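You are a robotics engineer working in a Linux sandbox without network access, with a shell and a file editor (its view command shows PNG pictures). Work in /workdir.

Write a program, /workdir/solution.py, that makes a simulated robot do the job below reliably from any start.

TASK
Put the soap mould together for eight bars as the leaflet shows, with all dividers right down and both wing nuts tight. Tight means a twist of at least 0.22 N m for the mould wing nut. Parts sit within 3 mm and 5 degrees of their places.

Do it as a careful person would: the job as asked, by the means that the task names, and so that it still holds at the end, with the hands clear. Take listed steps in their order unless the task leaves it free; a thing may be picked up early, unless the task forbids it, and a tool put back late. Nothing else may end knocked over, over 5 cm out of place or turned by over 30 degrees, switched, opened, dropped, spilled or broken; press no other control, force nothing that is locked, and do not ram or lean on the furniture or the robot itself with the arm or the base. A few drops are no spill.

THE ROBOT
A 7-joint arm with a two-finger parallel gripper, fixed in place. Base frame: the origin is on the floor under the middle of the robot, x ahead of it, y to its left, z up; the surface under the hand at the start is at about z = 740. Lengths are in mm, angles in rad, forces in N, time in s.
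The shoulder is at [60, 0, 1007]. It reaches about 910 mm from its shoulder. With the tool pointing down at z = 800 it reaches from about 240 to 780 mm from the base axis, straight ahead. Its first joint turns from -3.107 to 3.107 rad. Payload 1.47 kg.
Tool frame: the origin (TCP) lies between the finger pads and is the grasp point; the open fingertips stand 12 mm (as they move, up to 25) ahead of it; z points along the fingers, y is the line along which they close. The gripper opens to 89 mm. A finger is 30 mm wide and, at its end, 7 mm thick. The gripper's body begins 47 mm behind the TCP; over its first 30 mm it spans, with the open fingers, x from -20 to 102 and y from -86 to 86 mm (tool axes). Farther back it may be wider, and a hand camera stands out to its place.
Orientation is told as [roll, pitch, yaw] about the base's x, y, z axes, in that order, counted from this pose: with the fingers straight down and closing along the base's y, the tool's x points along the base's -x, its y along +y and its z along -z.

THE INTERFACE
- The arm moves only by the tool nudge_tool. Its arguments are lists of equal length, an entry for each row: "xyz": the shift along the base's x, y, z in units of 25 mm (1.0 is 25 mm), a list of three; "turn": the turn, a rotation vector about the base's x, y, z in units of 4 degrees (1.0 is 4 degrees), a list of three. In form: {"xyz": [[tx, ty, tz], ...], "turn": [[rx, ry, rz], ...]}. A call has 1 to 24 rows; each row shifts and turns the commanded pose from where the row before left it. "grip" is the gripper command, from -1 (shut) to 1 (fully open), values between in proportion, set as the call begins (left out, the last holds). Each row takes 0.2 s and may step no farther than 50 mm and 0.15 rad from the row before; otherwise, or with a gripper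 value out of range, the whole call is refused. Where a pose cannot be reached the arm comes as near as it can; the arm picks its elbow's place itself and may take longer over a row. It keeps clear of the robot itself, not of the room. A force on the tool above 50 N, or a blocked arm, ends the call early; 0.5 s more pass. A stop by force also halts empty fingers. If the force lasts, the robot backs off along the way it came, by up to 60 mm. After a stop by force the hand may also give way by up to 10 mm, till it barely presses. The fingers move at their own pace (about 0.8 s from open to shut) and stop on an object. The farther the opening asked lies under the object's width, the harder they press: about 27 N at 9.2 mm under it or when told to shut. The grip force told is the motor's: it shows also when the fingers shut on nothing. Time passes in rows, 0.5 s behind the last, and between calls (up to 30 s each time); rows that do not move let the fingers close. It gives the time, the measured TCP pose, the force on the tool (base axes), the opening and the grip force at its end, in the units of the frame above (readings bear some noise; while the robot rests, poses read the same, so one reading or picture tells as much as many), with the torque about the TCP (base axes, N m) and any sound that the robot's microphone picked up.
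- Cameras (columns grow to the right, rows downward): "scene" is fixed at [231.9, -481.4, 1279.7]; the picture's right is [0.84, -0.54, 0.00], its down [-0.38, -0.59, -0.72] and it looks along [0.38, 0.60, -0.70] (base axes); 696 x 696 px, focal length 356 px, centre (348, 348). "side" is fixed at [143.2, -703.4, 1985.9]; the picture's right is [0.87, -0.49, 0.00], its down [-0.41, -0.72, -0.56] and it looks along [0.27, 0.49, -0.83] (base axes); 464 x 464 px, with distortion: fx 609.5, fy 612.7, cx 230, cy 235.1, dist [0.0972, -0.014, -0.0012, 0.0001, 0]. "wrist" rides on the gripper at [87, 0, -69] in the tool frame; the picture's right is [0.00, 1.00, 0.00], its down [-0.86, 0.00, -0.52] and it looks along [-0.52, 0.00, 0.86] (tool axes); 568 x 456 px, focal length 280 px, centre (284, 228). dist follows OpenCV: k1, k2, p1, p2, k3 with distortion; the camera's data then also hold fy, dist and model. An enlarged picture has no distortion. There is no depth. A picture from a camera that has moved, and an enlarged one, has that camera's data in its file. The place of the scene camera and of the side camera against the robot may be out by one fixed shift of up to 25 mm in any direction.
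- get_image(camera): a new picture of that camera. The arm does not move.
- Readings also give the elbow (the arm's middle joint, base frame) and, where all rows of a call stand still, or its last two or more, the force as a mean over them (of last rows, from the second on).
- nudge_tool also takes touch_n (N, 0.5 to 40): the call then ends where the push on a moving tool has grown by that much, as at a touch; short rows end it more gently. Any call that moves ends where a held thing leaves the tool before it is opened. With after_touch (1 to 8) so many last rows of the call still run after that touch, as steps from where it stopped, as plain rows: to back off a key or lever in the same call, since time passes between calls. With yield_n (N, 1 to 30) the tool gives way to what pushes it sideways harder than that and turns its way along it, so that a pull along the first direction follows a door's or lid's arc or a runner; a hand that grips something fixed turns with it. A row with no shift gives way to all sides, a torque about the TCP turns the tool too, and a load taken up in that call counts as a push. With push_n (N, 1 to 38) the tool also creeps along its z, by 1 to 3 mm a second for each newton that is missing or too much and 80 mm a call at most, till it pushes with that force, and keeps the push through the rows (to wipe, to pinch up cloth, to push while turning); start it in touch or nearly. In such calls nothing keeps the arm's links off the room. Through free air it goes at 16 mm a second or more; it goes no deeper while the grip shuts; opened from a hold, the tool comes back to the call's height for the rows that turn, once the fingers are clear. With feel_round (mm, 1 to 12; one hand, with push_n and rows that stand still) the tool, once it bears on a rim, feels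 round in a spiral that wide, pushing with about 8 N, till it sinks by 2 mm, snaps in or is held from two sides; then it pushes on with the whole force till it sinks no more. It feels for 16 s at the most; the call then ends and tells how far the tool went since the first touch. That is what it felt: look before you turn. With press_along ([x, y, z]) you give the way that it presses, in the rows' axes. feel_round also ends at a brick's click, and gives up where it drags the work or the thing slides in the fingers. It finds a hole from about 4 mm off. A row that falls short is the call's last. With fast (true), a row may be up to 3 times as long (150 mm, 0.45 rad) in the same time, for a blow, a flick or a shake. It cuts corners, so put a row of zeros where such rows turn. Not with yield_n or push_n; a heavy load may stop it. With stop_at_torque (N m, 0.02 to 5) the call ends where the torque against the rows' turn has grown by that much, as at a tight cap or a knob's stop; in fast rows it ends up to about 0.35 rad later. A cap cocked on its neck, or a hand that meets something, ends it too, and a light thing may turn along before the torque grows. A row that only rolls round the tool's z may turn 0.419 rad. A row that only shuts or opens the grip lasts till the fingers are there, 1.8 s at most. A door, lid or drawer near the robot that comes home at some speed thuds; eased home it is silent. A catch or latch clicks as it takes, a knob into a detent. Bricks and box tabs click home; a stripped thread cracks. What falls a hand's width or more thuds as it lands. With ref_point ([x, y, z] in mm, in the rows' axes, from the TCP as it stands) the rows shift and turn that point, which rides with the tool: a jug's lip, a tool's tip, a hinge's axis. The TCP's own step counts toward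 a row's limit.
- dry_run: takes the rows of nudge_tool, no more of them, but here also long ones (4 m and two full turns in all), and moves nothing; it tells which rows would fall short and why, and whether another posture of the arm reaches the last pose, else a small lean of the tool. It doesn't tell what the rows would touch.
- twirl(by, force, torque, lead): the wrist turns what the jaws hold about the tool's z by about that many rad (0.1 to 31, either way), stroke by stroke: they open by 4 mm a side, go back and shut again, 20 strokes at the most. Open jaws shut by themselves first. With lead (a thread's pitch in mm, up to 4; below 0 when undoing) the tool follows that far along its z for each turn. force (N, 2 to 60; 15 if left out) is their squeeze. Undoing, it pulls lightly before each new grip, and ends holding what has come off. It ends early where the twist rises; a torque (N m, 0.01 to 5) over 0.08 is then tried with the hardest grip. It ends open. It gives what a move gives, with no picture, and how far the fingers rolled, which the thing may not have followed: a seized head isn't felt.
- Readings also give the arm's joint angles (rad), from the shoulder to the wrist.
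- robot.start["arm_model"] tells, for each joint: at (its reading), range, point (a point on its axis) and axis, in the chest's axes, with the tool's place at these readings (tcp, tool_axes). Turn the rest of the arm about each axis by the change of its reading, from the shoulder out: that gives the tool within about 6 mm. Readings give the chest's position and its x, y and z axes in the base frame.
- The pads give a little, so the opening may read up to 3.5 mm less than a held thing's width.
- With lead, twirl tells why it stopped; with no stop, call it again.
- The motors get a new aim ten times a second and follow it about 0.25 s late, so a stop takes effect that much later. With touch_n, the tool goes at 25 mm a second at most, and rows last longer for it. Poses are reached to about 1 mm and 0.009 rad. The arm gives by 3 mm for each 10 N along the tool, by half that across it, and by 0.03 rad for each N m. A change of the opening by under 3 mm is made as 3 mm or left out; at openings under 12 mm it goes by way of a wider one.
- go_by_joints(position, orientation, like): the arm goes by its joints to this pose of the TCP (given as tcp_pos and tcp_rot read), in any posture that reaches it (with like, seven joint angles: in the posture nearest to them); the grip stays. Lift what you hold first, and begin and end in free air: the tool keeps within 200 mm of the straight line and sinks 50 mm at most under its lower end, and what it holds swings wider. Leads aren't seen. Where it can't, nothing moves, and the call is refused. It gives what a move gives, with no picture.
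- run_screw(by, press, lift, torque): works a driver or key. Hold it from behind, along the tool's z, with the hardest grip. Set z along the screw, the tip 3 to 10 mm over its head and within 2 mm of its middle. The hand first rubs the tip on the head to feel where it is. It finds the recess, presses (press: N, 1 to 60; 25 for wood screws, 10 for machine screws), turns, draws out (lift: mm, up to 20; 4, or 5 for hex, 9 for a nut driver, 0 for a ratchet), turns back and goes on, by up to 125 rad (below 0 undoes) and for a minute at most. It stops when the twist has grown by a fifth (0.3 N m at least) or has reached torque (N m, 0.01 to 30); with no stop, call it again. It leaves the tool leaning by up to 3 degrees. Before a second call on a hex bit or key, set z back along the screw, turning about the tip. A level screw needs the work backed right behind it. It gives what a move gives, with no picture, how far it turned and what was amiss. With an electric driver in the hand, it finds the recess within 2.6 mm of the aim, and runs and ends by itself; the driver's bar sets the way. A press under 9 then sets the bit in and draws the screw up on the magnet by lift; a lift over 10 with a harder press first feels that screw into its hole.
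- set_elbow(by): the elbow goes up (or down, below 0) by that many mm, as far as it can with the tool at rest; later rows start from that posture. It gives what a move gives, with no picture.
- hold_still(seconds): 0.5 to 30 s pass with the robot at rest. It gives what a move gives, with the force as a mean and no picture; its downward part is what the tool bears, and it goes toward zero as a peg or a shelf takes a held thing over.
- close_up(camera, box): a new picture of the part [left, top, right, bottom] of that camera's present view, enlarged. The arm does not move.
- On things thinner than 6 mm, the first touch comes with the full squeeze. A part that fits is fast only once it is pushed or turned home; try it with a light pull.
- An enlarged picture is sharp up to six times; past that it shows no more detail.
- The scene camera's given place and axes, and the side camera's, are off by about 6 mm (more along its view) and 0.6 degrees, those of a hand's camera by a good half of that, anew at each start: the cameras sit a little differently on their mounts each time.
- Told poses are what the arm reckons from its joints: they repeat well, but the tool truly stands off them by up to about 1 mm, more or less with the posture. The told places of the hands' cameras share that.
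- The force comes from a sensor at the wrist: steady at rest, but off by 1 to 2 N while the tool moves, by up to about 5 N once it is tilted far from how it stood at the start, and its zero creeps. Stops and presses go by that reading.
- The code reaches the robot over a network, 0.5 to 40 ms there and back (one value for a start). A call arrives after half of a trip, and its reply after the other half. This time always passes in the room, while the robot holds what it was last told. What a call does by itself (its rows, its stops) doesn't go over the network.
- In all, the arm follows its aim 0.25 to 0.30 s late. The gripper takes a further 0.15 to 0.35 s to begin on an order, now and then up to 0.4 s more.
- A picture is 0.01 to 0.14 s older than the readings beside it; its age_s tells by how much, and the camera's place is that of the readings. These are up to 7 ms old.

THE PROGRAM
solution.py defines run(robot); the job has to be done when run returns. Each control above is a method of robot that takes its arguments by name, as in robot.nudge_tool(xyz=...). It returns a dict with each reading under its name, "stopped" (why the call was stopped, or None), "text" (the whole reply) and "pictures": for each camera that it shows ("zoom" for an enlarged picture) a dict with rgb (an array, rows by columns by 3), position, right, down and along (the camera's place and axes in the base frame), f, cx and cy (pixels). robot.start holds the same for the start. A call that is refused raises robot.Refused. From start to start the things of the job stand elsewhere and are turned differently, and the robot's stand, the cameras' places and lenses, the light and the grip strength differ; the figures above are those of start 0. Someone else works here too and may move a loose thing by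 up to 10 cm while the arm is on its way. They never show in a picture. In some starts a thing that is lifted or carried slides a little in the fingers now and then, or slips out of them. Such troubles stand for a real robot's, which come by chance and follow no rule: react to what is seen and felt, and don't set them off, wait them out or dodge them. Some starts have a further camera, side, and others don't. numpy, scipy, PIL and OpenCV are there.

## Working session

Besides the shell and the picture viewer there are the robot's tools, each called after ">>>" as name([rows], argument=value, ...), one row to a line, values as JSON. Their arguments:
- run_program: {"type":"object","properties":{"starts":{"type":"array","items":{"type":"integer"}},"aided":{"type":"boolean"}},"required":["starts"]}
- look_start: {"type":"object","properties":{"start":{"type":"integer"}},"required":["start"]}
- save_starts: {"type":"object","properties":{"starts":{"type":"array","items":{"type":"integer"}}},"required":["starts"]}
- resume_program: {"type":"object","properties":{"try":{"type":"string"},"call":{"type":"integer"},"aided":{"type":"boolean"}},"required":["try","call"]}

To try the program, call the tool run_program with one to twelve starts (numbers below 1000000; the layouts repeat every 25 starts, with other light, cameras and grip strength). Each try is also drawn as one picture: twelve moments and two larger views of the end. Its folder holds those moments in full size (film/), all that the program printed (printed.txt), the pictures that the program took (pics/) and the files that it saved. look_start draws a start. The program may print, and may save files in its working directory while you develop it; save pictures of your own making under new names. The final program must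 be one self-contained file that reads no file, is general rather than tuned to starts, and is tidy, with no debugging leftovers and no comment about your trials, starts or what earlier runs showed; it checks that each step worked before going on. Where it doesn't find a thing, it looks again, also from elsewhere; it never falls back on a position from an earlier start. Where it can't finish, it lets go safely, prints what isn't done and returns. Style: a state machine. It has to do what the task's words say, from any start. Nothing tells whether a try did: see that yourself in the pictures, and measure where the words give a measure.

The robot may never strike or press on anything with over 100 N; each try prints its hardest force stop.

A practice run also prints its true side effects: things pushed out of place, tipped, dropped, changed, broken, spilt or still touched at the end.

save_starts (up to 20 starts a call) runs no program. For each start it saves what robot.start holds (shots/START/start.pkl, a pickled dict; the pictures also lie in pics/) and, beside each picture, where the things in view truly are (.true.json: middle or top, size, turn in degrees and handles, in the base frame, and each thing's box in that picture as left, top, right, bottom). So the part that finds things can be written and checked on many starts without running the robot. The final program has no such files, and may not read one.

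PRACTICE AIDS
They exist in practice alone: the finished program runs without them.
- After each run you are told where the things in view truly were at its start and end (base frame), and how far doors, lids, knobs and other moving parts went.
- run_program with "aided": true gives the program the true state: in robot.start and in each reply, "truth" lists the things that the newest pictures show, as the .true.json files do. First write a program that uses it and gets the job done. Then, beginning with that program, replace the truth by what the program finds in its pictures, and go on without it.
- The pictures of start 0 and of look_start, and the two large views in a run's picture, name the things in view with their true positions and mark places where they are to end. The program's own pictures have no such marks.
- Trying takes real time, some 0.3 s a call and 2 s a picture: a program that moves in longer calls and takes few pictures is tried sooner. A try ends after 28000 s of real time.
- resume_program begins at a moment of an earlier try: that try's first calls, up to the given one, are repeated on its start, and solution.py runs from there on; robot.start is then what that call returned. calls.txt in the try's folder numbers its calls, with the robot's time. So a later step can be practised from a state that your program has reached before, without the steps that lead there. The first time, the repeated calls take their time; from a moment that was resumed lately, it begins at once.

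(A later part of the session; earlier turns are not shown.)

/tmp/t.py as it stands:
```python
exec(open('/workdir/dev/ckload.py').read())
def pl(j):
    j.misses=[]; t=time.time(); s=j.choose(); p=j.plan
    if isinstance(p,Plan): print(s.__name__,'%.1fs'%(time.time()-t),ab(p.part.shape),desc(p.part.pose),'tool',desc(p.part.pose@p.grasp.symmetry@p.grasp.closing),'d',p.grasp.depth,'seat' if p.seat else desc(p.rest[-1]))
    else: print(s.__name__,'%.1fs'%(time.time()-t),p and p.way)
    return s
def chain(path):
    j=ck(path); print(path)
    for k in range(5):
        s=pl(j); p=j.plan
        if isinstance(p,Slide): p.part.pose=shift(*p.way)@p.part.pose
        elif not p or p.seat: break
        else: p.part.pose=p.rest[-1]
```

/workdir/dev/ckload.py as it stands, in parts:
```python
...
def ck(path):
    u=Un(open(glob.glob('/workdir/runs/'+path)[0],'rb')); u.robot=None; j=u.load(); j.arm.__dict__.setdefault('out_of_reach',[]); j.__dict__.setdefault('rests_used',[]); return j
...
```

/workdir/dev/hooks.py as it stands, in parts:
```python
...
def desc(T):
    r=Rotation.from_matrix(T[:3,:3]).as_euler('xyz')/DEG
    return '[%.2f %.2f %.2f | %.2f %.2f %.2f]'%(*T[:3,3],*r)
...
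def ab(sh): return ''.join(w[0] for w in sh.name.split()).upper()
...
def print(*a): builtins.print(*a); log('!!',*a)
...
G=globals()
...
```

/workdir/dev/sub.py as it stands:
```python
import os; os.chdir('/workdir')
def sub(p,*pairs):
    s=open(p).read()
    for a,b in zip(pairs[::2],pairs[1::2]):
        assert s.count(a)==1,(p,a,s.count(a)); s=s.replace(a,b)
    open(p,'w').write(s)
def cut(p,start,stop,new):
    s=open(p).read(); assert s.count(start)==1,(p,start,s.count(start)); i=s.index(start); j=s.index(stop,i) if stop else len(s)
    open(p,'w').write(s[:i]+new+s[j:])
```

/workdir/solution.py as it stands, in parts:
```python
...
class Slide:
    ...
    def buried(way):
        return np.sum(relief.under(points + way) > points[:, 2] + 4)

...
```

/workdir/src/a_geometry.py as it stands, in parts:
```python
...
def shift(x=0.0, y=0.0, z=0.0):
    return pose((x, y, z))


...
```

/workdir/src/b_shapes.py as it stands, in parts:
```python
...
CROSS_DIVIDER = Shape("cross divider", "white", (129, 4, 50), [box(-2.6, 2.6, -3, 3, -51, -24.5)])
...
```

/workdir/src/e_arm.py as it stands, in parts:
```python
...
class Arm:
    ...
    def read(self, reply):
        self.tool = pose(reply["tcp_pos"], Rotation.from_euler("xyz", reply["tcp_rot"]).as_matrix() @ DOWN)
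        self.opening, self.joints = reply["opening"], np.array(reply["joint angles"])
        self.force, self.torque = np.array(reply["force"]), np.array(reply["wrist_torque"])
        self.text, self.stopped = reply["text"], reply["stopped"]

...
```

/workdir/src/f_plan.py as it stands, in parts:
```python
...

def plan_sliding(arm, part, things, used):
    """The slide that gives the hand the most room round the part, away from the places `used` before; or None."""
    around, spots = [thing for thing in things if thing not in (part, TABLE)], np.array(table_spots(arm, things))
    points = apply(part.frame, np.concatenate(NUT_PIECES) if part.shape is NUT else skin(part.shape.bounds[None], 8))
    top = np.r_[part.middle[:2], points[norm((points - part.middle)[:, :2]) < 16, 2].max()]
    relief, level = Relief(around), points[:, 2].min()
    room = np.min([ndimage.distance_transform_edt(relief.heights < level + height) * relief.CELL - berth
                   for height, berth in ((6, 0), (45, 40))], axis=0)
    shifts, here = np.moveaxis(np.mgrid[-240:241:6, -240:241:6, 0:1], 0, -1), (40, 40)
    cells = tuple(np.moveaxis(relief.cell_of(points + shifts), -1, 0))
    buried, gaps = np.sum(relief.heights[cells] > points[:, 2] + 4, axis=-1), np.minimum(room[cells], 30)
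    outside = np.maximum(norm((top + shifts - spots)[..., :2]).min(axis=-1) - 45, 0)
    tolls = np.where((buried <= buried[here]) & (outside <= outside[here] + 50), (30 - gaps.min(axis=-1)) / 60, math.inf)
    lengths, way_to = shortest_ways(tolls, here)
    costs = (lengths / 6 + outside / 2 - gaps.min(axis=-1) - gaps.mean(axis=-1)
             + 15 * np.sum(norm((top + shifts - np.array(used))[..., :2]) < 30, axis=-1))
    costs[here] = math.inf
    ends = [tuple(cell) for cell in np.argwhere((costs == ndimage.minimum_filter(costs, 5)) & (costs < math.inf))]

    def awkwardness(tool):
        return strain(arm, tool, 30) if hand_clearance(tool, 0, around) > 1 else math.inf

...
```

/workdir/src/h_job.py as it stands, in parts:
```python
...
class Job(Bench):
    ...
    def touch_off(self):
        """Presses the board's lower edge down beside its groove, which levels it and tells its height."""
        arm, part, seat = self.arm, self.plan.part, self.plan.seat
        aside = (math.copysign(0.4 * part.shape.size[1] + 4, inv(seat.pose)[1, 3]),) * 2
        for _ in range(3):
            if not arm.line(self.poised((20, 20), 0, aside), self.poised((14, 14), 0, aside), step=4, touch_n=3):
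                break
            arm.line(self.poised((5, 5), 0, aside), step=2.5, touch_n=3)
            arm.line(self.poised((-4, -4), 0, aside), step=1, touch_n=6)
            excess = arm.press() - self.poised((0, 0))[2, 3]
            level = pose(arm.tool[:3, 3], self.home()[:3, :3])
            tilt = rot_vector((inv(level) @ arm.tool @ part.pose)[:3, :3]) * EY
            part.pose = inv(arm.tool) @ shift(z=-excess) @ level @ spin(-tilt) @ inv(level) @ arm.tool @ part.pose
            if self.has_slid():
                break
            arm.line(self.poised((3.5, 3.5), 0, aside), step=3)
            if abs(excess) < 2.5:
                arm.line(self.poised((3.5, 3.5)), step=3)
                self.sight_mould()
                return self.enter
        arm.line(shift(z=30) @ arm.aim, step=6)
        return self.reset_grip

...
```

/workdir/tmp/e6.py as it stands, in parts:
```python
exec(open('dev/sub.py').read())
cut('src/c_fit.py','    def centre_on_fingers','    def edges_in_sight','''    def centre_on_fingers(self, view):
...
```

```bash
cd /workdir; cat > /tmp/v.py <<'E'
exec(open('/workdir/dev/ckload.py').read())
import inspect
j=ck('035_start78/ck_683_choose.pkl')
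part=[p for p in j.loose if p.shape is CROSS_DIVIDER][0]
src=open('/workdir/src/f_plan.py').read(); src=src[src.index('def plan_sliding'):].replace("    def awkwardness","    G.update(locals())\n    def awkwardness")
exec(src); s=plan_sliding(j.arm,part,j.things,[part.middle])
builtins.print(buried[20:50,36:44].T); builtins.print([(e,round(costs[e],1)) for e in ends]); builtins.print([(ab(t.shape),desc(t.frame)) for t in j.things])
E
python3 /tmp/v.py
```

```text
[[ 0  0  0  0  0  0  0  0  0  0  0  6 12 18 22 28 29 31 32 38 43 43 44 44 54 61 61 57 56 61]
 [ 0  0  0  0  0  0  0  0  0  0  0  4  9 13 17 21 21 24 24 30 33 32 35 35 44 49 48 47 44 47]
 [ 0  0  0  0  0  0  0  0  0  0  0  2  6  8 12 14 14 16 16 20 22 22 23 24 30 34 32 32 31 35]
 [ 0  0  0  0  0  0  0  0  0  0  0  1  5  8 12 11  9  8  8 10 11 11 12 12 17 21 20 21 19 21]
 [ 0  0  0  0  0  0  0  0  0  0  0  0  2  4  6  6  4  4  2  2  0  0  0  0  2  4  4  4  4  6]
 [ 0  2  4  6  6  8  8 10 12 14 14 16 18 20 20 22 22 22 22 24 24 26 28 30 32 32 34 34 34 34]
 [28 30 32 36 36 40 40 40 40 40 40 42 44 46 46 48 50 52 52 52 52 52 54 56 58 58 60 62 64 64]
 [54 60 64 68 68 72 72 72 72 72 72 72 72 74 74 76 78 80 82 82 84 84 84 84 84 84 86 88 90 90]]
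[((np.int64(41), np.int64(40)), np.float64(28.5))]
[('T', '[0.00 0.00 740.00 | 0.00 0.00 0.00]'), ('L', '[910.06 155.58 740.00 | 62.00 0.00 -90.00]'), ('R', '[584.82 432.17 746.00 | 0.00 0.00 90.02]'), ('R', '[584.74 -174.42 746.00 | 0.00 0.00 0.04]'), ('B', '[517.89 84.60 760.46 | 0.01 0.03 178.58]'), ('LS', '[520.04 151.42 810.66 | 0.39 0.03 178.62]'), ('LS', '[516.67 17.30 810.63 | -0.74 -0.04 -1.40]'), ('SE', '[626.23 81.23 810.52 | 0.04 -0.00 88.54]'), ('SE', '[409.96 87.71 810.32 | 0.01 -0.00 -91.36]'), ('LD', '[518.04 84.71 810.83 | 0.04 0.03 178.59]'), ('CD', '[570.61 83.79 810.46 | 0.04 -0.01 -91.41]'), ('CD', '[465.86 85.94 810.44 | 0.03 -0.01 -91.40]'), ('CB', '[782.51 211.29 759.81 | -0.15 0.01 -16.91]'), ('CB', '[757.16 -152.13 760.14 | -0.18 -0.10 -109.82]'), ('WN', '[595.00 -390.00 740.00 | 0.00 0.00 0.00]'), ('WN', '[598.00 -297.00 740.00 | 0.00 0.00 0.00]'), ('CD', '[530.54 -12.76 742.00 | 90.00 0.00 176.53]')]
```

```bash
cd /workdir; python3 - <<'E'
exec(open('dev/sub.py').read())
sub('src/f_plan.py','''    buried, gaps = np.sum(relief.heights[cells] > points[:, 2] + 4, axis=-1), np.minimum(room[cells], 30)
''','''    buried = np.sum(ndimage.minimum_filter(relief.heights, 3)[cells] > points[:, 2] + 4, axis=-1)
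    gaps = np.minimum(room[cells], 30)
''','''(30 - gaps.min(axis=-1)) / 60, math.inf)
''','''(30 - gaps.min(axis=-1)) / 100, math.inf)
    tolls += np.mean(relief.heights[cells] > points[:, 2] + 4, axis=-1) * 20
''')
E
cat > /tmp/v.py <<'E'
exec(open('/tmp/t.py').read().replace("p and p.way","p and (desc(p.part.pose),p.way[len(p.way)//2],p.way[-1],len(p.way),desc(p.tool))").replace("shift(*p.way)","shift(*p.way[-1])").replace('range(5)','range(3)'))
for c in ('035_start78/ck_683_choose.pkl','035_start55/ck_651_choose.pkl','035_start83/ck_355_choose.pkl'): chain(c)
E
python3 /tmp/v.py; W=150 ./lg runs/035_start83 | sed -n '/== search #484/,/== approach #544/p' | grep -E "fit|best.*SE|!!|CD" | cut -c1-400 | head -30; grep -A60 "== search #484" runs/035_start83/log.txt | grep "fit v" | head -2
```

```text
035_start78/ck_683_choose.pkl
slide 1.8s ('[530.54 -12.76 742.00 | 90.00 0.00 176.53]', array([-54,  -6,   0]), array([-84, -48,   0]), 16, '[529.02 -37.71 768.17 | 180.00 0.00 -64.57]')
approach 1.2s CD [446.54 -60.76 742.00 | 90.00 0.00 176.53] tool [459.61 -86.60 766.70 | -180.00 -12.00 -3.47] d 2.8000000000000105 [567.02 484.17 799.25 | 90.00 -53.82 0.02]
approach 0.1s CD [567.02 484.17 799.25 | 90.00 -53.82 0.02] tool [587.67 483.19 827.48 | 125.93 43.20 -133.35] d 28 seat
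035_start55/ck_651_choose.pkl
slide 1.5s ('[595.78 -81.75 742.00 | -90.00 0.00 -5.22]', array([ 48, -36,   0]), array([ 84, -60,   0]), 14, '[593.51 -106.64 768.17 | 180.00 0.00 -71.27]')
approach 1.2s CD [679.78 -141.75 742.00 | -90.00 0.00 -5.22] tool [672.79 -166.21 766.70 | -180.00 -12.00 -5.22] d 2.8000000000000105 [516.88 383.45 799.25 | -90.00 53.82 -179.99]
approach 0.1s CD [516.88 383.45 799.25 | -90.00 53.82 -179.99] tool [537.53 382.48 827.48 | 125.93 43.20 -133.36] d 28 seat
035_start83/ck_355_choose.pkl
slide 1.4s ('[505.07 103.96 742.00 | -90.00 0.00 18.07]', array([-72, -30,   0]), array([-126,  -84,    0]), 22, '[512.83 80.19 768.17 | 180.00 0.00 -49.97]')
approach 1.2s CD [379.07 19.96 742.00 | -90.00 0.00 18.07] tool [396.99 -0.49 768.58 | -180.00 28.00 18.07] d 2.8000000000000105 [521.63 -14.79 802.48 | -90.00 -59.30 -90.01]
approach 0.1s CD [521.63 -14.79 802.48 | -90.00 -59.30 -90.01] tool [521.53 -32.76 832.75 | -141.38 35.12 24.68] d 28 seat
 fit v[76, 77, 78, 79] B 439/469 e183 d[0.17 -0.07 -0.1 -0.01 0.01 0.02]
 fit v[76, 77, 78, 79] B 439/469 e183 d[-0.09 0.08 -0.07 0.01 0.01 -0.02]; LS 309/351 e48 d[-0.06 -0.13 0.11 -0.01 0 0.04]; LS 165/176 e26 d[0.02 0.06
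 best v[76, 77, 78, 79] SE 34/48 e0 [378.07 175.49 813.89 | 0.06 5.36 -75.90] d[378.07 175.49 813.89 3.6 4.51 -75.85]
 best v[76, 77, 78, 79] SE 96/157 e7 [494.74 251.61 756.64 | -89.62 0.16 13.27] d[3.67 -3.88 2.14 -0.2 -2.39 -179.75]
 best v[76, 77, 78, 79] SE 64/135 e1 [482.17 248.75 760.05 | -89.83 1.69 13.48] d[0.2 -1.91 -51.83 -178.71 0.84 0.67]
 best v[76, 77, 78, 79] SE 137/287 e92 [522.94 250.55 806.02 | 90.89 1.66 -167.07] d[2.69 -2.27 2.55 -0.33 3.2 -0.57]
 best v[76, 77, 78, 79] SE 32/175 e16 [846.38 117.32 827.81 | 152.11 56.13 64.61] d[-0.77 -0.27 -0.09 -0.81 -1.44 -0.66]
 best v[76, 77, 78, 79] SE 34/185 e18 [838.32 106.08 837.12 | -152.92 -60.66 -114.40] d[2.94 -0.66 -50.69 -179.47 -0.74 -0.58]
 best v[76, 77, 78, 79] SE 44/175 e9 [847.41 156.68 866.96 | 28.79 -49.40 -125.67] d[0.37 -0.08 0.48 0.63 -0.19 -1.04]
 best v[76, 77, 78, 79] SE 111/193 e13 [541.67 146.95 816.61 | 179.77 0.27 -166.60] d[-2.55 0.85 -48.4 -179.71 4.79 -0.22]
 best v[76, 77, 78, 79] SE 111/215 e10 [557.71 150.54 866.67 | -1.50 0.59 13.39] d[-0.03 1.25 2.23 0.84 -0.54 179.27]
 best v[76, 77, 78, 79] SE 86/136 e2 [516.18 208.14 798.66 | -1.19 0.56 13.22] d[-3.91 0.65 -3.13 -0.33 -0.07 179.99]
 best v[76, 77, 78, 79] SE 82/185 e17 [855.82 155.86 859.37 | 30.42 49.33 55.23] d[0.41 -0.43 -0.58 2.34 -0.46 0.38]
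 best v[76, 77, 78, 79] SE 9/42 e9 [851.52 326.08 863.98 | 2.42 -52.93 -124.51] d[-0.17 -0.05 0.65 0.3 -0.16 -0.02]
 best v[76, 77, 78, 79] SE 76/179 e13 [849.78 323.98 858.59 | -33.69 -36.46 -115.67] d[-0.26 -1.23 -0.32 0.43 1.02 179.75]
 best v[76, 77, 78, 79] SE 31/42 e31 [840.54 291.51 805.38 | 147.00 88.31 39.99] d[-1.17 -0.76 -50.42 178.04 0.41 1.03]
 best v[76, 77, 78, 79] SE 31/42 e31 [831.17 280.15 820.42 | -41.58 88.29 -148.65] d[0.13 -0.18 -49.69 -179.59 0 0.2]
 best v[76, 77, 78, 79] SE 29/42 e29 [828.63 278.00 805.92 | -48.42 88.81 -154.77] d[-0.88 0.56 -50.09 -179.58 0.39 -0.57]
 best v[76, 77, 78, 79] SE 52/613 e29 [834.54 103.58 786.83 | -138.54 49.52 -143.82] d[2.7 -0.79 -53.94 -179.78 -0.84 -1.03]
 best v[76, 77, 78, 79] SE 30/42 e30 [859.02 338.37 798.58 | 147.82 -84.49 104.47] d[-1.15 -0.43 -50.31 0.02 -179.88 1.24]
 best v[76, 77, 78, 79] SE 48/632 e28 [839.20 101.89 781.59 | -134.12 51.60 -140.24] d[0 0.72 -50.24 -178.93 -0.92 0.39]
 best v[76, 77, 78, 79] CD 22/84 e0 [482.57 200.34 862.09 | -0.02 -0.00 103.34] d[482.57 200.34 862.09 -0.01 -0.02 103.35]
 rect CD 0.87 [649.19 144.19 742.85 | 88.85 0.35 -144.60]
 best v[76, 77, 78, 79] CD 467/467 e168 [649.17 144.91 741.05 | 90.37 -0.01 -144.99] d[-0.39 -1.82 0.57 1.52 -0.4 0.35]
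 best v[76, 77, 78, 79] CD 233/452 e2 [699.33 118.96 741.70 | -89.49 0.03 -144.99] d[-2.08 -1.54 -50.01 -178.43 -1.73 -1.4]
 best v[76, 77, 78, 79] CD 235/457 e1 [656.33 88.85 741.55 | -89.80 0.10 -145.00] d[1.78 0.06 -49.87 -178.66 -1.44 0.08]
 rect CD 0.83 [679.47 105.04 739.91 | 92.96 -0.42 35.71]
 best v[76, 77, 78, 79] CD 467/467 e168 [649.17 144.91 741.11 | -90.23 0.01 35.01] d[-1.32 -1.38 -50.06 176.82 -0.64 1.11]
 best v[76, 77, 78, 79] CD 229/453 e1 [699.88 119.37 741.51 | -89.47 -0.26 -144.96] d[0 0.29 -50.16 -179.54 0.84 -1.02]
 best v[76, 77, 78, 79] CD 467/467 e168 [649.19 144.87 740.68 | -91.26 0.23 35.03] d[4.39 -6.89 -52.56 -170.16 -7.66 -2.66]
  fit v[76, 77, 78, 79] B 439/469 e183 d[ 0.17 -0.07 -0.1  -0.01  0.01  0.02]
  fit v[76, 77, 78, 79] B 439/469 e183 d[-0.09  0.08 -0.07  0.01  0.01 -0.02]; LS 309/351 e48 d[-0.06 -0.13  0.11 -0.01  0.    0.04]; LS 165/176 e26 d[ 0.02  0.06 -0.02  0.01 -0.    0.02]; SE 5/61 e0 d[ 0.    0.03 -0.   -0.    0.    0.01]; SE 244/272 e27 d[ 0.02 -0.11  0.03 -0.02 -0.    0.02]; LD 240/270 e30 d[ 0.02  0.   -0.02  0.01 -0.    0.03]; CD 70/71 e3 d[-0.18 -0.03 -0.   -0.   -0.    0.07]; CD 214/220 e9 d[-0.08  0.01 -0.07 -0.02 -0.    0.03]
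```

```bash
cd /workdir && ls && wc -l src/*.py && cat mk && cat dev/x16.py && cat dev/x0.py && wc -l dev/hooks.py
```

```text
__pycache__
dev
lg
lgs
mk
mont.py
pics
pk.py
runs
shots
show_truth.py
solution.py
src
src_bak1
src_bak2
src_bak3
src_bak4
start0
sv
tmp
   102 src/a_geometry.py
   146 src/b_shapes.py
   284 src/c_fit.py
   180 src/d_find.py
    87 src/d_nut.py
   254 src/e_arm.py
   403 src/f_plan.py
    82 src/f_plan_nut.py
   302 src/g_bench.py
   726 src/h_job.py
  2566 total
#!/bin/sh
cd /workdir; cat src/[a-y]_*.py dev/hooks.py "$@" > solution.py; python3 -m py_compile solution.py
# injected drops
class D: rng=None; left=None; count={}; P=(0.65,0.05); part=None
_f2=Arm.follow
JOB=[]
_init=Job.__init__
def init(self,robot):
    _init(self,robot); JOB.append(self)
    D.rng=np.random.default_rng(int(np.asarray(robot.start['pictures']['wrist']['rgb'],float).sum())%100000+SEED)
    D.first=FIRST[D.rng.integers(len(FIRST))]
Job.__init__=init
FIRST=(0,2,4,5,8)
SEED=1
def follow2(self,poses,**k):
    if not self.holding or not JOB or not JOB[0].load:
        D.left=None; return _f2(self,poses,**k)
    job=JOB[0]
    if D.left is None:
        key=(job.load.shape.name,len(job.placed)); n=D.count.get(key,0)
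        D.left=D.rng.uniform(0,36) if D.rng.random()<D.P[min(n,1)] and len(job.placed)>=D.first else 1e9
        D.count[key]=n+1
    prev=self.aim
    for i,p in enumerate(poses):
        d,a=gap(prev,p); prev=p
        D.left-=1 if d>15 or a>.05 else .12
        if D.left<0 and 'grip' not in k and 'push_n' not in k:
            if i and not _f2(self,poses[:i],**k): return False
            self.holding=False; D.left=None
            log('DROP',ab(job.load.shape),'at',desc(self.tool@job.load.pose),'in base',apply(inv(job.base.pose),apply(self.tool@job.load.pose,job.load.shape.middle)))
            rest=poses[i:i+4]; rest+=[rest[-1]]*(5-len(rest))
            _f2(self,rest,grip=float(np.clip(2*(self.opening+9)/FULL_OPENING-1,-1,1)))
            self.grip(0)
            if self.opening>1.2:
                log('DROP did not fall'); self.holding=True; D.left=1e9
                return _f2(self,poses[i+4:],**k) if poses[i+4:] else True
            raise Trouble("the part has left the fingers")
    return _f2(self,poses,**k)
Arm.follow=follow2

114 dev/hooks.py
```

```bash
cd /workdir && cat src/h_job.py
```

```text
# ---------------------------------------------------------------- the job

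PATIENCE, SETBACK_EFFORT = 400, 5
LONGEST_HAUL = 36.0
RELEASE_HEIGHT = 16.0
CARRY_MARGIN = 22.0
ACROSS_TRIES = (0, 0.7, -0.7, 0, 1.3, -1.3, 0.4, -0.4, 1.9, -1.9)
HOLE_TRIES = [(0, 0)] + [(radius * math.cos(angle), radius * math.sin(angle))
                         for radius, count in ((1.1, 6), (2.1, 9)) for angle in np.arange(count) * 2 * math.pi / count]
JAM_TRIES = ((0, 0), (0, 0), (0.8, 0), (-0.8, 0), (0, 0.7), (0, -0.7), (1.6, 0), (-1.6, 0))
TIGHT = 0.34


class Job(Bench):
    """A state machine: each state is a method that gives the next state, or None at the end."""

    def __init__(self, robot):
        super().__init__(robot)
        self.plan = self.offset = self.scene = None
        self.nut = self.seat = self.nut_grasp = self.axis = None
        self.hauled = self.mould_checked = False
        self.misses, self.rests_used = [], []
        self.effort = 0

    def run(self):
        """Steps through the states; gives up where much effort has brought no further part into the mould."""
        state, most_placed = self.survey, 0
        while state:
            try:
                state = state()
            except Exception as trouble:  # whatever has gone wrong, the hand has to be freed
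                self.count_setback(trouble)
                state = self.break_out if state == self.recover else self.recover
            self.effort += 1
            if len(self.placed) > most_placed:
                self.effort, self.rests_used, most_placed = 0, [], len(self.placed)
            if state and self.effort > PATIENCE:
                state = self.give_up()

    def count_setback(self, reason):
        print("Setback:", reason)
        self.effort += SETBACK_EFFORT

    # -- getting to know the table

    def survey(self):
        arm = self.arm
        arm.grip(FULL_OPENING)
        arm.unwind(SURVEY_SPOTS[0][0] * DEG)
        views = self.scan_table()
        frame = self.find_base(views)
        if frame is None:
            raise Trouble("the base of the mould is not to be seen")
        self.base, middle = Body(BASE, frame), frame[:3, 3]
        turned = [self.view_from(pose(np.r_[middle[:2], 935], tool_axes(arm.bearing(middle) + turn)))
                  for turn in (math.pi / 2, -math.pi / 2)]
        if not self.calibrate(views + turned):
            self.base = None
            raise Trouble("the pictures of the base do not agree")
        self.find_parts(views)
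        return self.choose

    def choose(self):
        """Picks the next step of the leaflet and the part for it."""
        empty = [seat for seat in self.seats if not seat.part]
        if not empty:
            return self.finish
        shape, intruder = empty[0].shape, next((part for part in self.loose if self.lies_on_mould(part)), None)
        if intruder and intruder.shape is not shape:
            return self.shift_part(intruder)
        in_the_way = [seat for seat in self.seats[self.seats.index(empty[0]):] if seat.part and seat.shape is not shape]
        if in_the_way:
            return self.undo(in_the_way[-1])
        seats = [seat for seat in empty if seat.shape is shape]
        if shape in (SIDE, NUT) and len(seats) == 2 and not self.hauled and self.haulage() is not None:
            return self.haul
        parts = [intruder] if intruder else [part for part in self.loose if part.shape is shape]
        if not parts:
            return self.search
        if shape is NUT:
            self.nut, self.seat = parts[0], seats[0]
            return self.study_nut
        self.plan = plan_seating(self.arm, self.base, parts, seats, self.things, self.misses)
        return self.approach if self.plan else self.shift_part(parts[0])

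    def lies_on_mould(self, part):
        """Whether a loose board is in the way of the parts that are still to go in."""
        room = box(-STUD_X - 14, STUD_X + 14, -GROOVE_Y - 12, GROOVE_Y + 12, 2, 200)[None]
        return part.shape is not NUT and separation(part.frame, part.shape.solids, self.base.pose, room) < 0

    def shift_part(self, part):
        """Sets about moving a part to a better place: in the fingers or, where they keep missing it, by sliding it."""
        seats = [seat for seat in self.seats if seat.shape is part.shape and not seat.part]
        self.plan = len(self.misses) < 2 and plan_shifting(self.arm, self.base, part, seats, self.things,
                                                           self.misses, self.rests_used)
        return self.approach if self.plan else self.make_room(part)

    def studs(self):
        """The tips of the studs, the one nearer to the shoulder first."""
        tips = apply(self.base.pose, [(x, 0, STUD_HEIGHT) for x in (-STUD_X, STUD_X)])
        return sorted(tips, key=lambda tip: norm(tip - self.arm.shoulder))

    def haulage(self):
        """The shift of the mould that brings its far stud well within reach; None if needless or blocked."""
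        near, far = self.studs()
        spare = self.arm.spare_reach(pose(far + 35 * EZ, tool_axes(0)))
        way = unit(near - far) * min(38 - spare, LONGEST_HAUL)
        room = clearance(shift(*way) @ self.base.pose, BASE.solids, self.others(self.base, *self.placed))
        return way if spare < 22 and room > 3 else None

    def haul(self):
        """Draws the mould a little nearer by the tip of its near stud."""
        arm, way = self.arm, self.haulage()
        self.hauled = True
        self.set_fingers(30)
        tool = pose(self.studs()[0] + (fingertip_reach(6) - 8) * EZ, tool_axes(math.atan2(-way[1], -way[0])))
        self.go(shift(z=25) @ tool)
        if arm.line(tool, step=3, touch_n=4):
            arm.grip(0)
            if arm.opening > 3:
                arm.line(shift(*way) @ tool, step=3, touch_n=25)
                self.base.pose = shift(*(arm.tool - tool)[:2, 3]) @ self.base.pose
        self.let_go(30)
        self.take_stock(self.scan_round(self.base.pose[:3, 3]))
        return self.choose

    def undo(self, seat):
        """Takes a part out again, because one that has to go in before it has come out of its seat."""
        if seat.shape is NUT:
            return self.give_up
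        part = self.unseat(seat)
        self.plan = plan_shifting(self.arm, self.base, part, [seat], self.things)
        return self.approach if self.plan else self.give_up

    # -- boards

    def approach(self):
        """Brings the hand in front of the part and makes sure that it is still there."""
        part, grasp = self.plan.part, self.plan.grasp
        part.pose = expected = part.pose @ grasp.symmetry
        self.set_fingers(grasp.opening)
        view = self.view_from(part.pose @ grasp.closing @ shift(z=-STANDOFF))
        starts = [expected]
        if part.shape in (SIDE, END) and abs(expected[2, 2]) > 0.95:
            starts.append(expected @ turned_over(part.shape, EZ))
        match = self.sight_loose([view], part, starts, (4, 2.5, 1.5, 0.8))
        if match.seen > 30 and not match.convincing:
            part.pose = expected
            return self.lose(part)
        distance, angle = gap(expected @ grasp.closing, part.pose @ grasp.closing)
        return self.take if distance < 8 and angle < 5 * DEG else self.choose

    def take(self):
        arm, part, grasp = self.arm, self.plan.part, self.plan.grasp
        target = part.pose @ grasp.closing
        self.misses.append(target)
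        arm.line(target @ shift(z=-36), step=15)
        if not arm.line(target @ shift(z=1.5 * (grasp.depth < 4)), step=4, touch_n=5) and gap(arm.tool, target)[0] > 2.5:
            raise Trouble("the fingers met something beside the " + part.shape.name)
        arm.grip(0)
        if abs(arm.opening - grasp.width + 0.8) > 3:
            raise Trouble("the fingers have not closed on the " + part.shape.name)
        off = change_between(target, arm.tool) * (1, 0, 1, 0, 1, 0)
        part.pose, part.held, arm.holding = inv(nudged(grasp.holding, off)), True, True
        if not arm.line(shift(z=25) @ arm.aim, step=6, touch_n=15):
            raise Trouble("the %s is stuck" % part.shape.name)
        self.misses.clear()
        return self.carry if self.plan.seat else self.put_down

    def home(self):
        """Where the held part is to end: between the grooves that take it, as they really stand."""
        seat = self.plan.seat
        goal, holders = seat.pose, {END: SIDE, CROSS_DIVIDER: SIDE, LONG_DIVIDER: END}.get(seat.shape)
        if holders:
            ends = [apply(inv(goal) @ holder.part.pose, (apply(inv(holder.pose), goal[:3, 3])[0], 2, 0))
                    for holder in self.seats if holder.shape is holders]
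            left, right = sorted(ends, key=lambda end: end[0])
            goal = goal @ flat_pose(0, (left[1] + right[1]) / 2, 0, math.atan2(*(right - left)[1::-1]))
        return self.base.pose @ goal

    def poised(self, heights, along=0.0, across=(0.0, 0.0)):
        """The tool's pose that holds the part's two lower corners, the far one first, so high over the seat's mouth."""
        part = self.plan.part
        length, _, height = part.shape.size
        far = -math.copysign(1, inv(part.pose)[0, 3])
        turn = far * np.array([0, heights[1] - heights[0], across[0] - across[1]]) / length
        offset = pose((far * along, np.mean(across), self.plan.seat.entry + np.mean(heights)), rot(turn))
        return self.home() @ shift(z=-height) @ offset @ shift(z=height) @ inv(part.pose)

    def carry(self):
        """Brings the part over its seat, clear of the studs, and checks both in pictures."""
        part = self.plan.part
        rise = STUD_HEIGHT + 10 - (0 if part.shape is SIDE else WALL_HEIGHT)
        self.go(self.poised((rise, rise)), CARRY_MARGIN)
        if part.shape.colour != "wood":
            along = inv(part.pose)[0, 3]
            belied = self.sight_load().belied
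            part.pose = part.pose @ shift(inv(part.pose)[0, 3] - along)
            if belied and self.plan.regrips < 2 or self.has_slid():
                return self.reset_grip
        if self.mould_in_doubt():
            return self.find_mould
        return self.thread_bar if part.shape is BAR else self.touch_off

    def mould_in_doubt(self):
        """Looks at the mould; right after it has been looked at from all sides, one poor picture does not count."""
        checked, self.mould_checked = self.mould_checked, False
        return not self.mould_stands() and not checked

    def has_slid(self):
        distance, angle = gap(inv(self.plan.part.pose), self.plan.grasp.holding)
        return distance > 8 or angle > 4 * DEG

    def reset_grip(self):
        """Stands a part that may have slid on the table to take it anew; a divider stays between the fingers for that."""
        arm, part, grasp = self.arm, self.plan.part, self.plan.grasp
        self.count_setback("the %s has to be gripped anew" % part.shape.name)
        self.plan.regrips += 1
        target, hang = plan_standing(arm, part.shape, grasp, self.things), 0.4 * part.shape.size[0]
        part.pose = inv(grasp.holding)
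        self.go(shift(z=hang) @ target, hang)
        arm.line(shift(z=-3) @ target, step=2.5, touch_n=8)
        if part.shape not in DIVIDERS:
            part.pose, part.held = target @ part.pose, False
            self.let_go(grasp.opening)
            return self.inspect
        arm.holding = False
        arm.grip(grasp.width + 8)
        arm.line(target, step=3, touch_n=6)
        arm.holding = True
        arm.grip(0)
        arm.line(shift(z=20) @ target, step=6)
        starts = [part.pose @ shift(along) for along in (0, -4, 4, -8, 8, -13, 13, -19, 19)]
        if self.eye.best_fit([arm.look()], part, starts, slack(3, 0.1, 0.3, 0.1, 0.15, 0.1), self.things,
                             (3, 1.5, 0.8)).share > 0.8:
            along = shift(inv(part.pose)[0, 3] - grasp.holding[0, 3])
            self.plan.grasp = replace(grasp, closing=along @ grasp.closing, holding=along @ grasp.holding)
        part.pose = inv(self.plan.grasp.holding)
        return self.carry

    def touch_off(self):
        """Presses the board's lower edge down beside its groove, which levels it and tells its height."""
        arm, part, seat = self.arm, self.plan.part, self.plan.seat
        aside = (math.copysign(0.4 * part.shape.size[1] + 4, inv(seat.pose)[1, 3]),) * 2
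        for _ in range(3):
            if not arm.line(self.poised((20, 20), 0, aside), self.poised((14, 14), 0, aside), step=4, touch_n=3):
                break
            arm.line(self.poised((5, 5), 0, aside), step=2.5, touch_n=3)
            arm.line(self.poised((-4, -4), 0, aside), step=1, touch_n=6)
            excess = arm.press() - self.poised((0, 0))[2, 3]
            level = pose(arm.tool[:3, 3], self.home()[:3, :3])
            tilt = rot_vector((inv(level) @ arm.tool @ part.pose)[:3, :3]) * EY
            part.pose = inv(arm.tool) @ shift(z=-excess) @ level @ spin(-tilt) @ inv(level) @ arm.tool @ part.pose
            if self.has_slid():
                break
            arm.line(self.poised((3.5, 3.5), 0, aside), step=3)
            if abs(excess) < 2.5:
                arm.line(self.poised((3.5, 3.5)), step=3)
                self.sight_mould()
                return self.enter
        arm.line(shift(z=30) @ arm.aim, step=6)
        return self.reset_grip

    def dip(self, start, stop, onward, lean):
        """Swings a corner down from one pose to the next and moves it onward; tells whether it is in its groove.

        A corner that misses lands on the groove's edge, or it pushes a loose side outwards by more than `lean`.
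        """
        arm = self.arm
        arm.line(start, step=2, turn=0.01)
        if arm.follow([blend(start, stop, share) for share in np.linspace(0.1, 1, 10)], touch_n=2.5, stop_at_torque=0.14):
            arm.line(onward, step=0.6, touch_n=3)
            if self.plan.part.shape not in (END, CROSS_DIVIDER) or self.sides_stand(lean):
                return True
            arm.line(stop, step=1)
        arm.line(start, step=1)
        return False

    def enter(self):
        """Sets the far corner into its groove, moves it to the groove's end and then lowers the near corner."""
        arm, shape = self.arm, self.plan.part.shape
        back, forth = {SIDE: (-3, 5), LONG_DIVIDER: (-1.4, 2.4)}.get(shape, (-1.8, 2))
        for far in ACROSS_TRIES:
            start, stop, ahead = (self.poised((height, 2.5), along, (far, far))
                                  for height, along in ((2.5, back), (-3, back), (-3, forth)))
            if self.dip(start, stop, ahead, 4):
                break
        else:
            raise Trouble("the %s does not find its groove" % shape.name)
        along = forth - gap(arm.aim, ahead)[0]
        home = along - 0.6 if shape is SIDE and along < forth - 0.1 else 0
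        for near in ACROSS_TRIES:
            across = far, 0.6 * far + near
            if self.dip(self.poised((-3, 2.5), along, across), self.poised((-3, -3), along, across),
< truncated lines 295-411 >
....held else part.middle
        self.loose.remove(part)
        return self.search

    def make_room(self, part):
        self.rests_used.append(part.middle)
        self.plan, self.misses = plan_sliding(self.arm, part, self.things, self.rests_used), []
        return self.slide if self.plan else self.lose(part, "cannot be taken as it seems to lie")

    def slide(self):
        """Presses the fingertips on a part that lies too near to other things and slides it into the open."""
        arm, part = self.arm, self.plan.part
        self.count_setback("a %s has no room round it for the fingers" % part.shape.name)
        self.set_fingers(0)
        self.go(shift(z=20) @ self.plan.tool, 5)
        if arm.lower(32, 3, step=1.5):
            arm.line(shift(z=-3) @ arm.aim, step=1)
            start = arm.tool
            arm.line(*(shift(*step) @ arm.aim for step in self.plan.way), step=4.5, touch_n=12)
            part.pose = shift(*(arm.tool - start)[:2, 3]) @ part.pose
        arm.line(shift(z=50) @ arm.aim, step=6)
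        return self.choose if part.shape is NUT else self.inspect

    def take_stock(self, views):
        """Checks the known things against the views; follows a mould that has moved and forgets parts that are gone."""
        base = self.base
        matches = self.sight_mould(views)
        whole = self.mould_match(matches)
        if whole.seen > 150 and whole.share < 0.55 and not matches[base].convincing:
            frame = self.find_base(views)
            if frame is not None:
                base.pose = min((frame, frame @ HALF_TURN), key=lambda option: gap(option, base.pose)[1])
                matches = self.sight_mould(views)
        for seat in self.seats:
            if seat.part in self.unsecured and matches[seat.part].belied:
                seat.part = None
        for part in self.loose[:]:
            if not part.held and part.shape is not NUT:
                before = part.pose
                match = self.sight_loose(views, part, [before], (3, 1.5, 1))
                if match.belied:
                    self.loose.remove(part)
                elif not match.convincing or gap(before, part.pose)[0] < 3:
                    part.pose = before

    def lacking(self):
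        """The shapes of the parts that are neither in the mould nor known to lie anywhere."""
        shapes = [seat.shape for seat in self.seats if not seat.part]
        for part in self.loose:
            shapes.remove(part.shape)
        return shapes

    def gather(self, views, area):
        """Takes stock and looks for every part that is lacking; one that turns up in its seat counts as placed."""
        self.take_stock(views)
        for shape in self.lacking():
            part = self.find_stray(views, shape, area)
            if part:
                self.loose.append(part)
                for seat, turn in itertools.product(self.seats, symmetries(shape)):
                    distance, angle = gap(shift(z=-1) @ self.base.pose @ seat.pose, part.frame @ turn)
                    if seat.shape is shape is not NUT and not seat.part and distance < 3 and angle < 4 * DEG:
                        self.settle_in(part, seat, part.frame @ turn)

    def search(self):
        """Looks round the place of a setback and, if a part is still lacking, all over the table."""
        self.set_fingers(FULL_OPENING)
        place, self.scene = self.scene, None
        if place is not None:
            self.gather(self.scan_round(place), (place[:2] - 230, place[:2] + 230))
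        for mirrored in (False, True):
            if self.lacking():
                self.gather(self.scan_table(mirrored), WORK_AREA)
        if self.lacking():
            self.count_setback("not to be found: " + ", ".join(shape.name for shape in self.lacking()))
            self.scene, self.effort = self.base.pose[:3, 3], self.effort + PATIENCE // 4
        return self.choose

    def find_mould(self):
        """Looks at the mould from all sides; a part in the hand is set down if an earlier one has come out."""
        self.count_setback("the mould does not look as it did")
        load, place = self.load, self.base.pose[:3, 3]
        self.gather(self.scan_round(place, 1130), (place[:2] - 300, place[:2] + 300))
        if not load:
            return self.choose
        if next(seat for seat in self.seats if not seat.part).shape is load.shape:
            self.mould_checked = True
            return self.carry_nut if load.shape is NUT else self.carry
        return self.put_nut_down if load.shape is NUT else self.find_rest

    def find_rest(self):
        """Finds a way to leave the board that is in the hand."""
        seats = [seat for seat in self.seats if seat.shape is self.load.shape and not seat.part]
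        self.plan = plan_shifting(self.arm, self.base, self.load, seats, self.things, held=self.plan.grasp)
        return self.put_down if self.plan else self.lay_down

    def lay_down(self):
        """Lowers the load onto the most open spot of the table, however it is held, and lets it go there."""
        arm, load = self.arm, self.load
        spot = free_spots(arm, self.things, 1)[0]
        tool = pose(spot, tool_axes(arm.bearing(spot)))
        self.go(shift(z=30) @ resting(tool @ load.pose, load.shape, TABLE_Z) @ inv(load.pose))
        arm.lower(60, 3, step=2)
        self.scene = spot
        self.loose.remove(load)
        self.let_go(arm.opening + 20)
        return self.search

    def recover(self):
        """Frees the hand after a setback and picks the job up again."""
        arm, load = self.arm, self.load
        held, arm.holding = arm.holding, False
        arm.rest()
        if load and held and arm.opening > 1.2:
            arm.holding = True
            if arm.line(arm.eased(arm.polar(shift(z=60) @ arm.aim)), step=4, touch_n=8):
                if load.shape is NUT:
                    return self.put_nut_down
                return self.reset_grip if self.plan.seat else self.find_rest
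            if load.shape is NUT and min(norm(apply(arm.tool, load.pose[:3, 3]) - tip) for tip in self.studs()) < 15:
                self.leave_on_thread()
        self.scene = arm.tool[:3, 3]
        if self.load:
            self.loose.remove(load)
        self.let_go(WING_SPAN + 10 if self.axis is not None else arm.opening + 8)
        arm.ease_joints()
        if self.axis is not None:
            return self.rejoin_nut
        return self.search if self.base else self.survey

    def break_out(self):
        """Goes by the joints into an easy posture where the hand cannot be led out of the one that it is in."""
        self.arm.unwind(self.arm.bearing(self.arm.tool[:3, 3]))
        return self.recover

    def give_up(self):
        """Sets down what the hand holds, takes the hand clear and tells what is not done."""
        print("Not done:", ", ".join(seat.name for seat in self.seats if not seat.part))
        try:
            if self.load:
                self.lay_down()
            self.let_go(WING_SPAN + 20)
        except Exception as trouble:
            print("The hand may not be clear:", trouble)

    def finish(self):
        """Takes the hand clear and has a last look."""
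        self.go(self.overhead(self.base.pose[:3, 3], 1100))
        print("The mould is together." if self.mould_stands() else "The mould does not look as the leaflet shows it.")

    # -- the wing nuts

    def study_nut(self):
        """Looks closely at how the nut rests, from above and from where the hand will take it."""
        arm, nut = self.arm, self.nut
        expected, level = nut.middle, Relief(self.others(nut)).under(nut.middle)
        self.set_fingers(50)
        self.go(self.overhead(expected, level + 200))
        views = [self.close_view(nut, 90)]
        share = self.outline(views).search(nut, level)
        if share > 0.3 and norm((nut.middle - expected)[:2]) > 20:
            return self.study_nut
        if share < 0.6:
            return self.lose(nut)
        grasp = len(self.misses) < 3 and plan_nut_grasp(arm, nut, self.things, self.misses)
        if grasp:
            self.go(shift(z=40) @ grasp.tool)
            views.append(self.close_view(nut))
            outline = self.outline(views)
            if outline.fit(nut, slack(3, 3, 3, 10, 10, 10), level) < 0.88 and outline.search(nut, level) < 0.7:
                return self.lose(nut)
            grasp = plan_nut_grasp(arm, nut, self.things, self.misses, grasp.tool)
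        self.nut_grasp = grasp
        return self.take_nut if grasp else self.make_room(nut)

    def take_nut(self):
        """Takes the nut with the fingertips right down on what it lies on."""
        arm, nut, grasp = self.arm, self.nut, self.nut_grasp
        self.misses.append(grasp.tool)
        arm.grip(grasp.opening)
        self.go(shift(z=24) @ grasp.tool, 3)
        if arm.lower(21, 5, step=3):
            raise Trouble("the fingers met something beside the wing nut")
        arm.settle(shift(z=2) @ grasp.tool, 0.4)
        if arm.lower(4.5, 3, step=0.5):
            arm.line(shift(z=1.2) @ arm.aim)
        arm.grip(0)
        if abs(arm.opening - grasp.width + 0.5) > 2.5:
            raise Trouble("the fingers have not closed on the wing nut")
        nut.pose, nut.held, arm.holding = inv(arm.tool) @ nut.pose, True, True
        if not arm.line(shift(z=30) @ arm.aim, step=6, touch_n=15):
            raise Trouble("the wing nut is stuck")
        self.misses.clear()
        self.sight_nut(slack(2, 2, 2, 8, 8, 8))
        return self.carry_nut if grasp.for_screwing else self.put_nut_down

    def put_nut_down(self):
        arm, nut = self.arm, self.nut
        target = plan_nut_rest(arm, nut, self.things)
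        if target is None:
            return self.lay_down
        self.go(shift(z=14) @ target)
        self.sight_nut(slack(2, 2, 2, 8, 8, 8))
        if not arm.lower(apply(arm.aim @ nut.pose, np.concatenate(NUT_PIECES))[:, 2].min() - TABLE_Z - 4, 4, step=3):
            arm.lower(7, 3, step=0.6)
        nut.pose, nut.held, arm.holding = arm.tool @ nut.pose, False, False
        arm.grip(arm.opening + 14)
        arm.line(shift(z=50) @ arm.aim, step=10)
        return self.choose

    def sight_nut(self, freedom):
        """Fits the held nut to a picture; a poor fit leaves its pose as it was."""
        nut, before = self.nut, self.nut.pose
        if self.outline([self.close_view(nut)]).fit(nut, freedom) < 0.8:
            nut.pose = before

    def stud_hold(self, heading, height, offset=(0, 0)):
        """The tool's pose that holds the nut upright, this high over the tip of the stud."""
        top = apply(self.base.pose @ self.seat.pose, (*offset, self.seat.entry + height))
        axes = tool_axes(self.arm.bearing(top) + heading)
        return pose(top - axes @ self.nut.pose[:3, 3], axes)

    def carry_nut(self):
        arm, nut, heading = self.arm, self.nut, 110 * DEG
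        self.go(self.stud_hold(heading, 8))
        if self.mould_in_doubt():
            return self.find_mould
        self.sight_nut(slack(1, 0.3, 1, 1, 3, 3))
        if nut.pose[2, 2] > -math.cos(7 * DEG):
            raise Trouble("the wing nut has tipped in the fingers")
        for offset in HOLE_TRIES:
            arm.line(self.stud_hold(heading, 2, offset))
            arm.line(self.stud_hold(heading, -7, offset), step=0.8, touch_n=3)
            if arm.tool[2, 3] < self.stud_hold(heading, -3.3)[2, 3]:
                return self.start_nut
            arm.line(self.stud_hold(heading, 2, offset))
        raise Trouble("the wing nut does not find its stud")

    def twist(self, axis, angle, step=0.2, **options):
        """Turns the hand round the stud, clockwise from above for an angle above zero."""
        count = math.ceil(abs(angle) / step)
        return self.arm.follow([shift(*axis) @ spin(-EZ * angle * (k + 1) / count) @ shift(*-axis) @ self.arm.aim
                                for k in range(count)], **options)

    def start_nut(self):
        """Turns the nut under a light push until the thread has it."""
        arm, nut = self.arm, self.nut
        for _ in range(3):
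            axis = apply(arm.tool, nut.pose[:3, 3])
            self.twist(axis, arm.heading(arm.tool) + 110 * DEG, push_n=4)
            arm.rest()
            arm.aim = arm.tool.copy()
            if not arm.line(shift(z=3) @ arm.aim, step=0.6, touch_n=4):
                self.leave_on_thread()
                return self.screw
            self.twist(axis, arm.heading(arm.tool) - 110 * DEG)
            arm.lower(8, 3, step=0.8)
        raise Trouble("the wing nut does not take the thread")

    def leave_on_thread(self):
        arm, nut = self.arm, self.nut
        nut.pose, nut.held, arm.holding = arm.tool @ nut.pose, False, False
        self.axis = nut.pose[:3, 3].copy()

    def regrip(self):
        """Opens wide enough to pass the wings, goes back half a turn and takes the hub again."""
        arm = self.arm
        arm.grip(WING_SPAN + 10)
        level = apply(self.base.pose @ self.seat.pose, (0, 0, 2.5 + fingertip_reach(2 * HUB_RADIUS)))[2]
        arm.line(pose(np.r_[self.axis[:2], level], tool_axes(arm.bearing(self.axis) + arm.heading(arm.tool))))
        self.twist(self.axis, -math.pi, 0.35)
        arm.grip(0)
        if abs(arm.opening - 2 * HUB_RADIUS) > 4:
            if arm.opening < HUB_RADIUS:
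                self.axis = None
                self.loose.remove(self.nut)
            raise Trouble("the fingers have not closed on the wing nut")

    def rejoin_nut(self):
        """Comes back over a nut that is on its thread, with the hand turned anew."""
        arm = self.arm
        self.go(pose(self.axis + (0, 0, 60), tool_axes(arm.bearing(self.axis) - 60 * DEG - 20 * DEG * (self.effort % 3))))
        self.sight_mould()
        self.axis = apply(self.base.pose, self.seat.pose[:3, 3])
        return self.screw

    def screw(self):
        """Runs the nut down by half turns until the twist grows."""
        arm = self.arm
        for _ in range(24):
            self.regrip()
            before = arm.force
            if not self.twist(self.axis, math.pi, stop_at_torque=0.12):
                return self.tighten
            self.axis[:2] += np.clip(0.06 * (arm.force - before)[:2], -0.4, 0.4)
        raise Trouble("the wing nut does not come down")

    def tighten(self):
        arm, twists = self.arm, [0.0] * 3
        for _ in range(60):
            if arm.heading(arm.tool) < -115 * DEG:
                self.regrip()
            self.twist(self.axis, 3 * DEG)
            twists.append(arm.torque[2])
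            if np.mean(twists[-4:]) > TIGHT:
                break
        else:
            raise Trouble("the wing nut does not get tight")
        self.settle_in(self.nut, self.seat, flat_pose(*apply(self.base.pose, self.seat.pose[:3, 3]), yaw_of(arm.tool)))
        self.axis = None
        self.let_go(WING_SPAN + 10)
        return self.choose


def run(robot):
    Job(robot).run()
```

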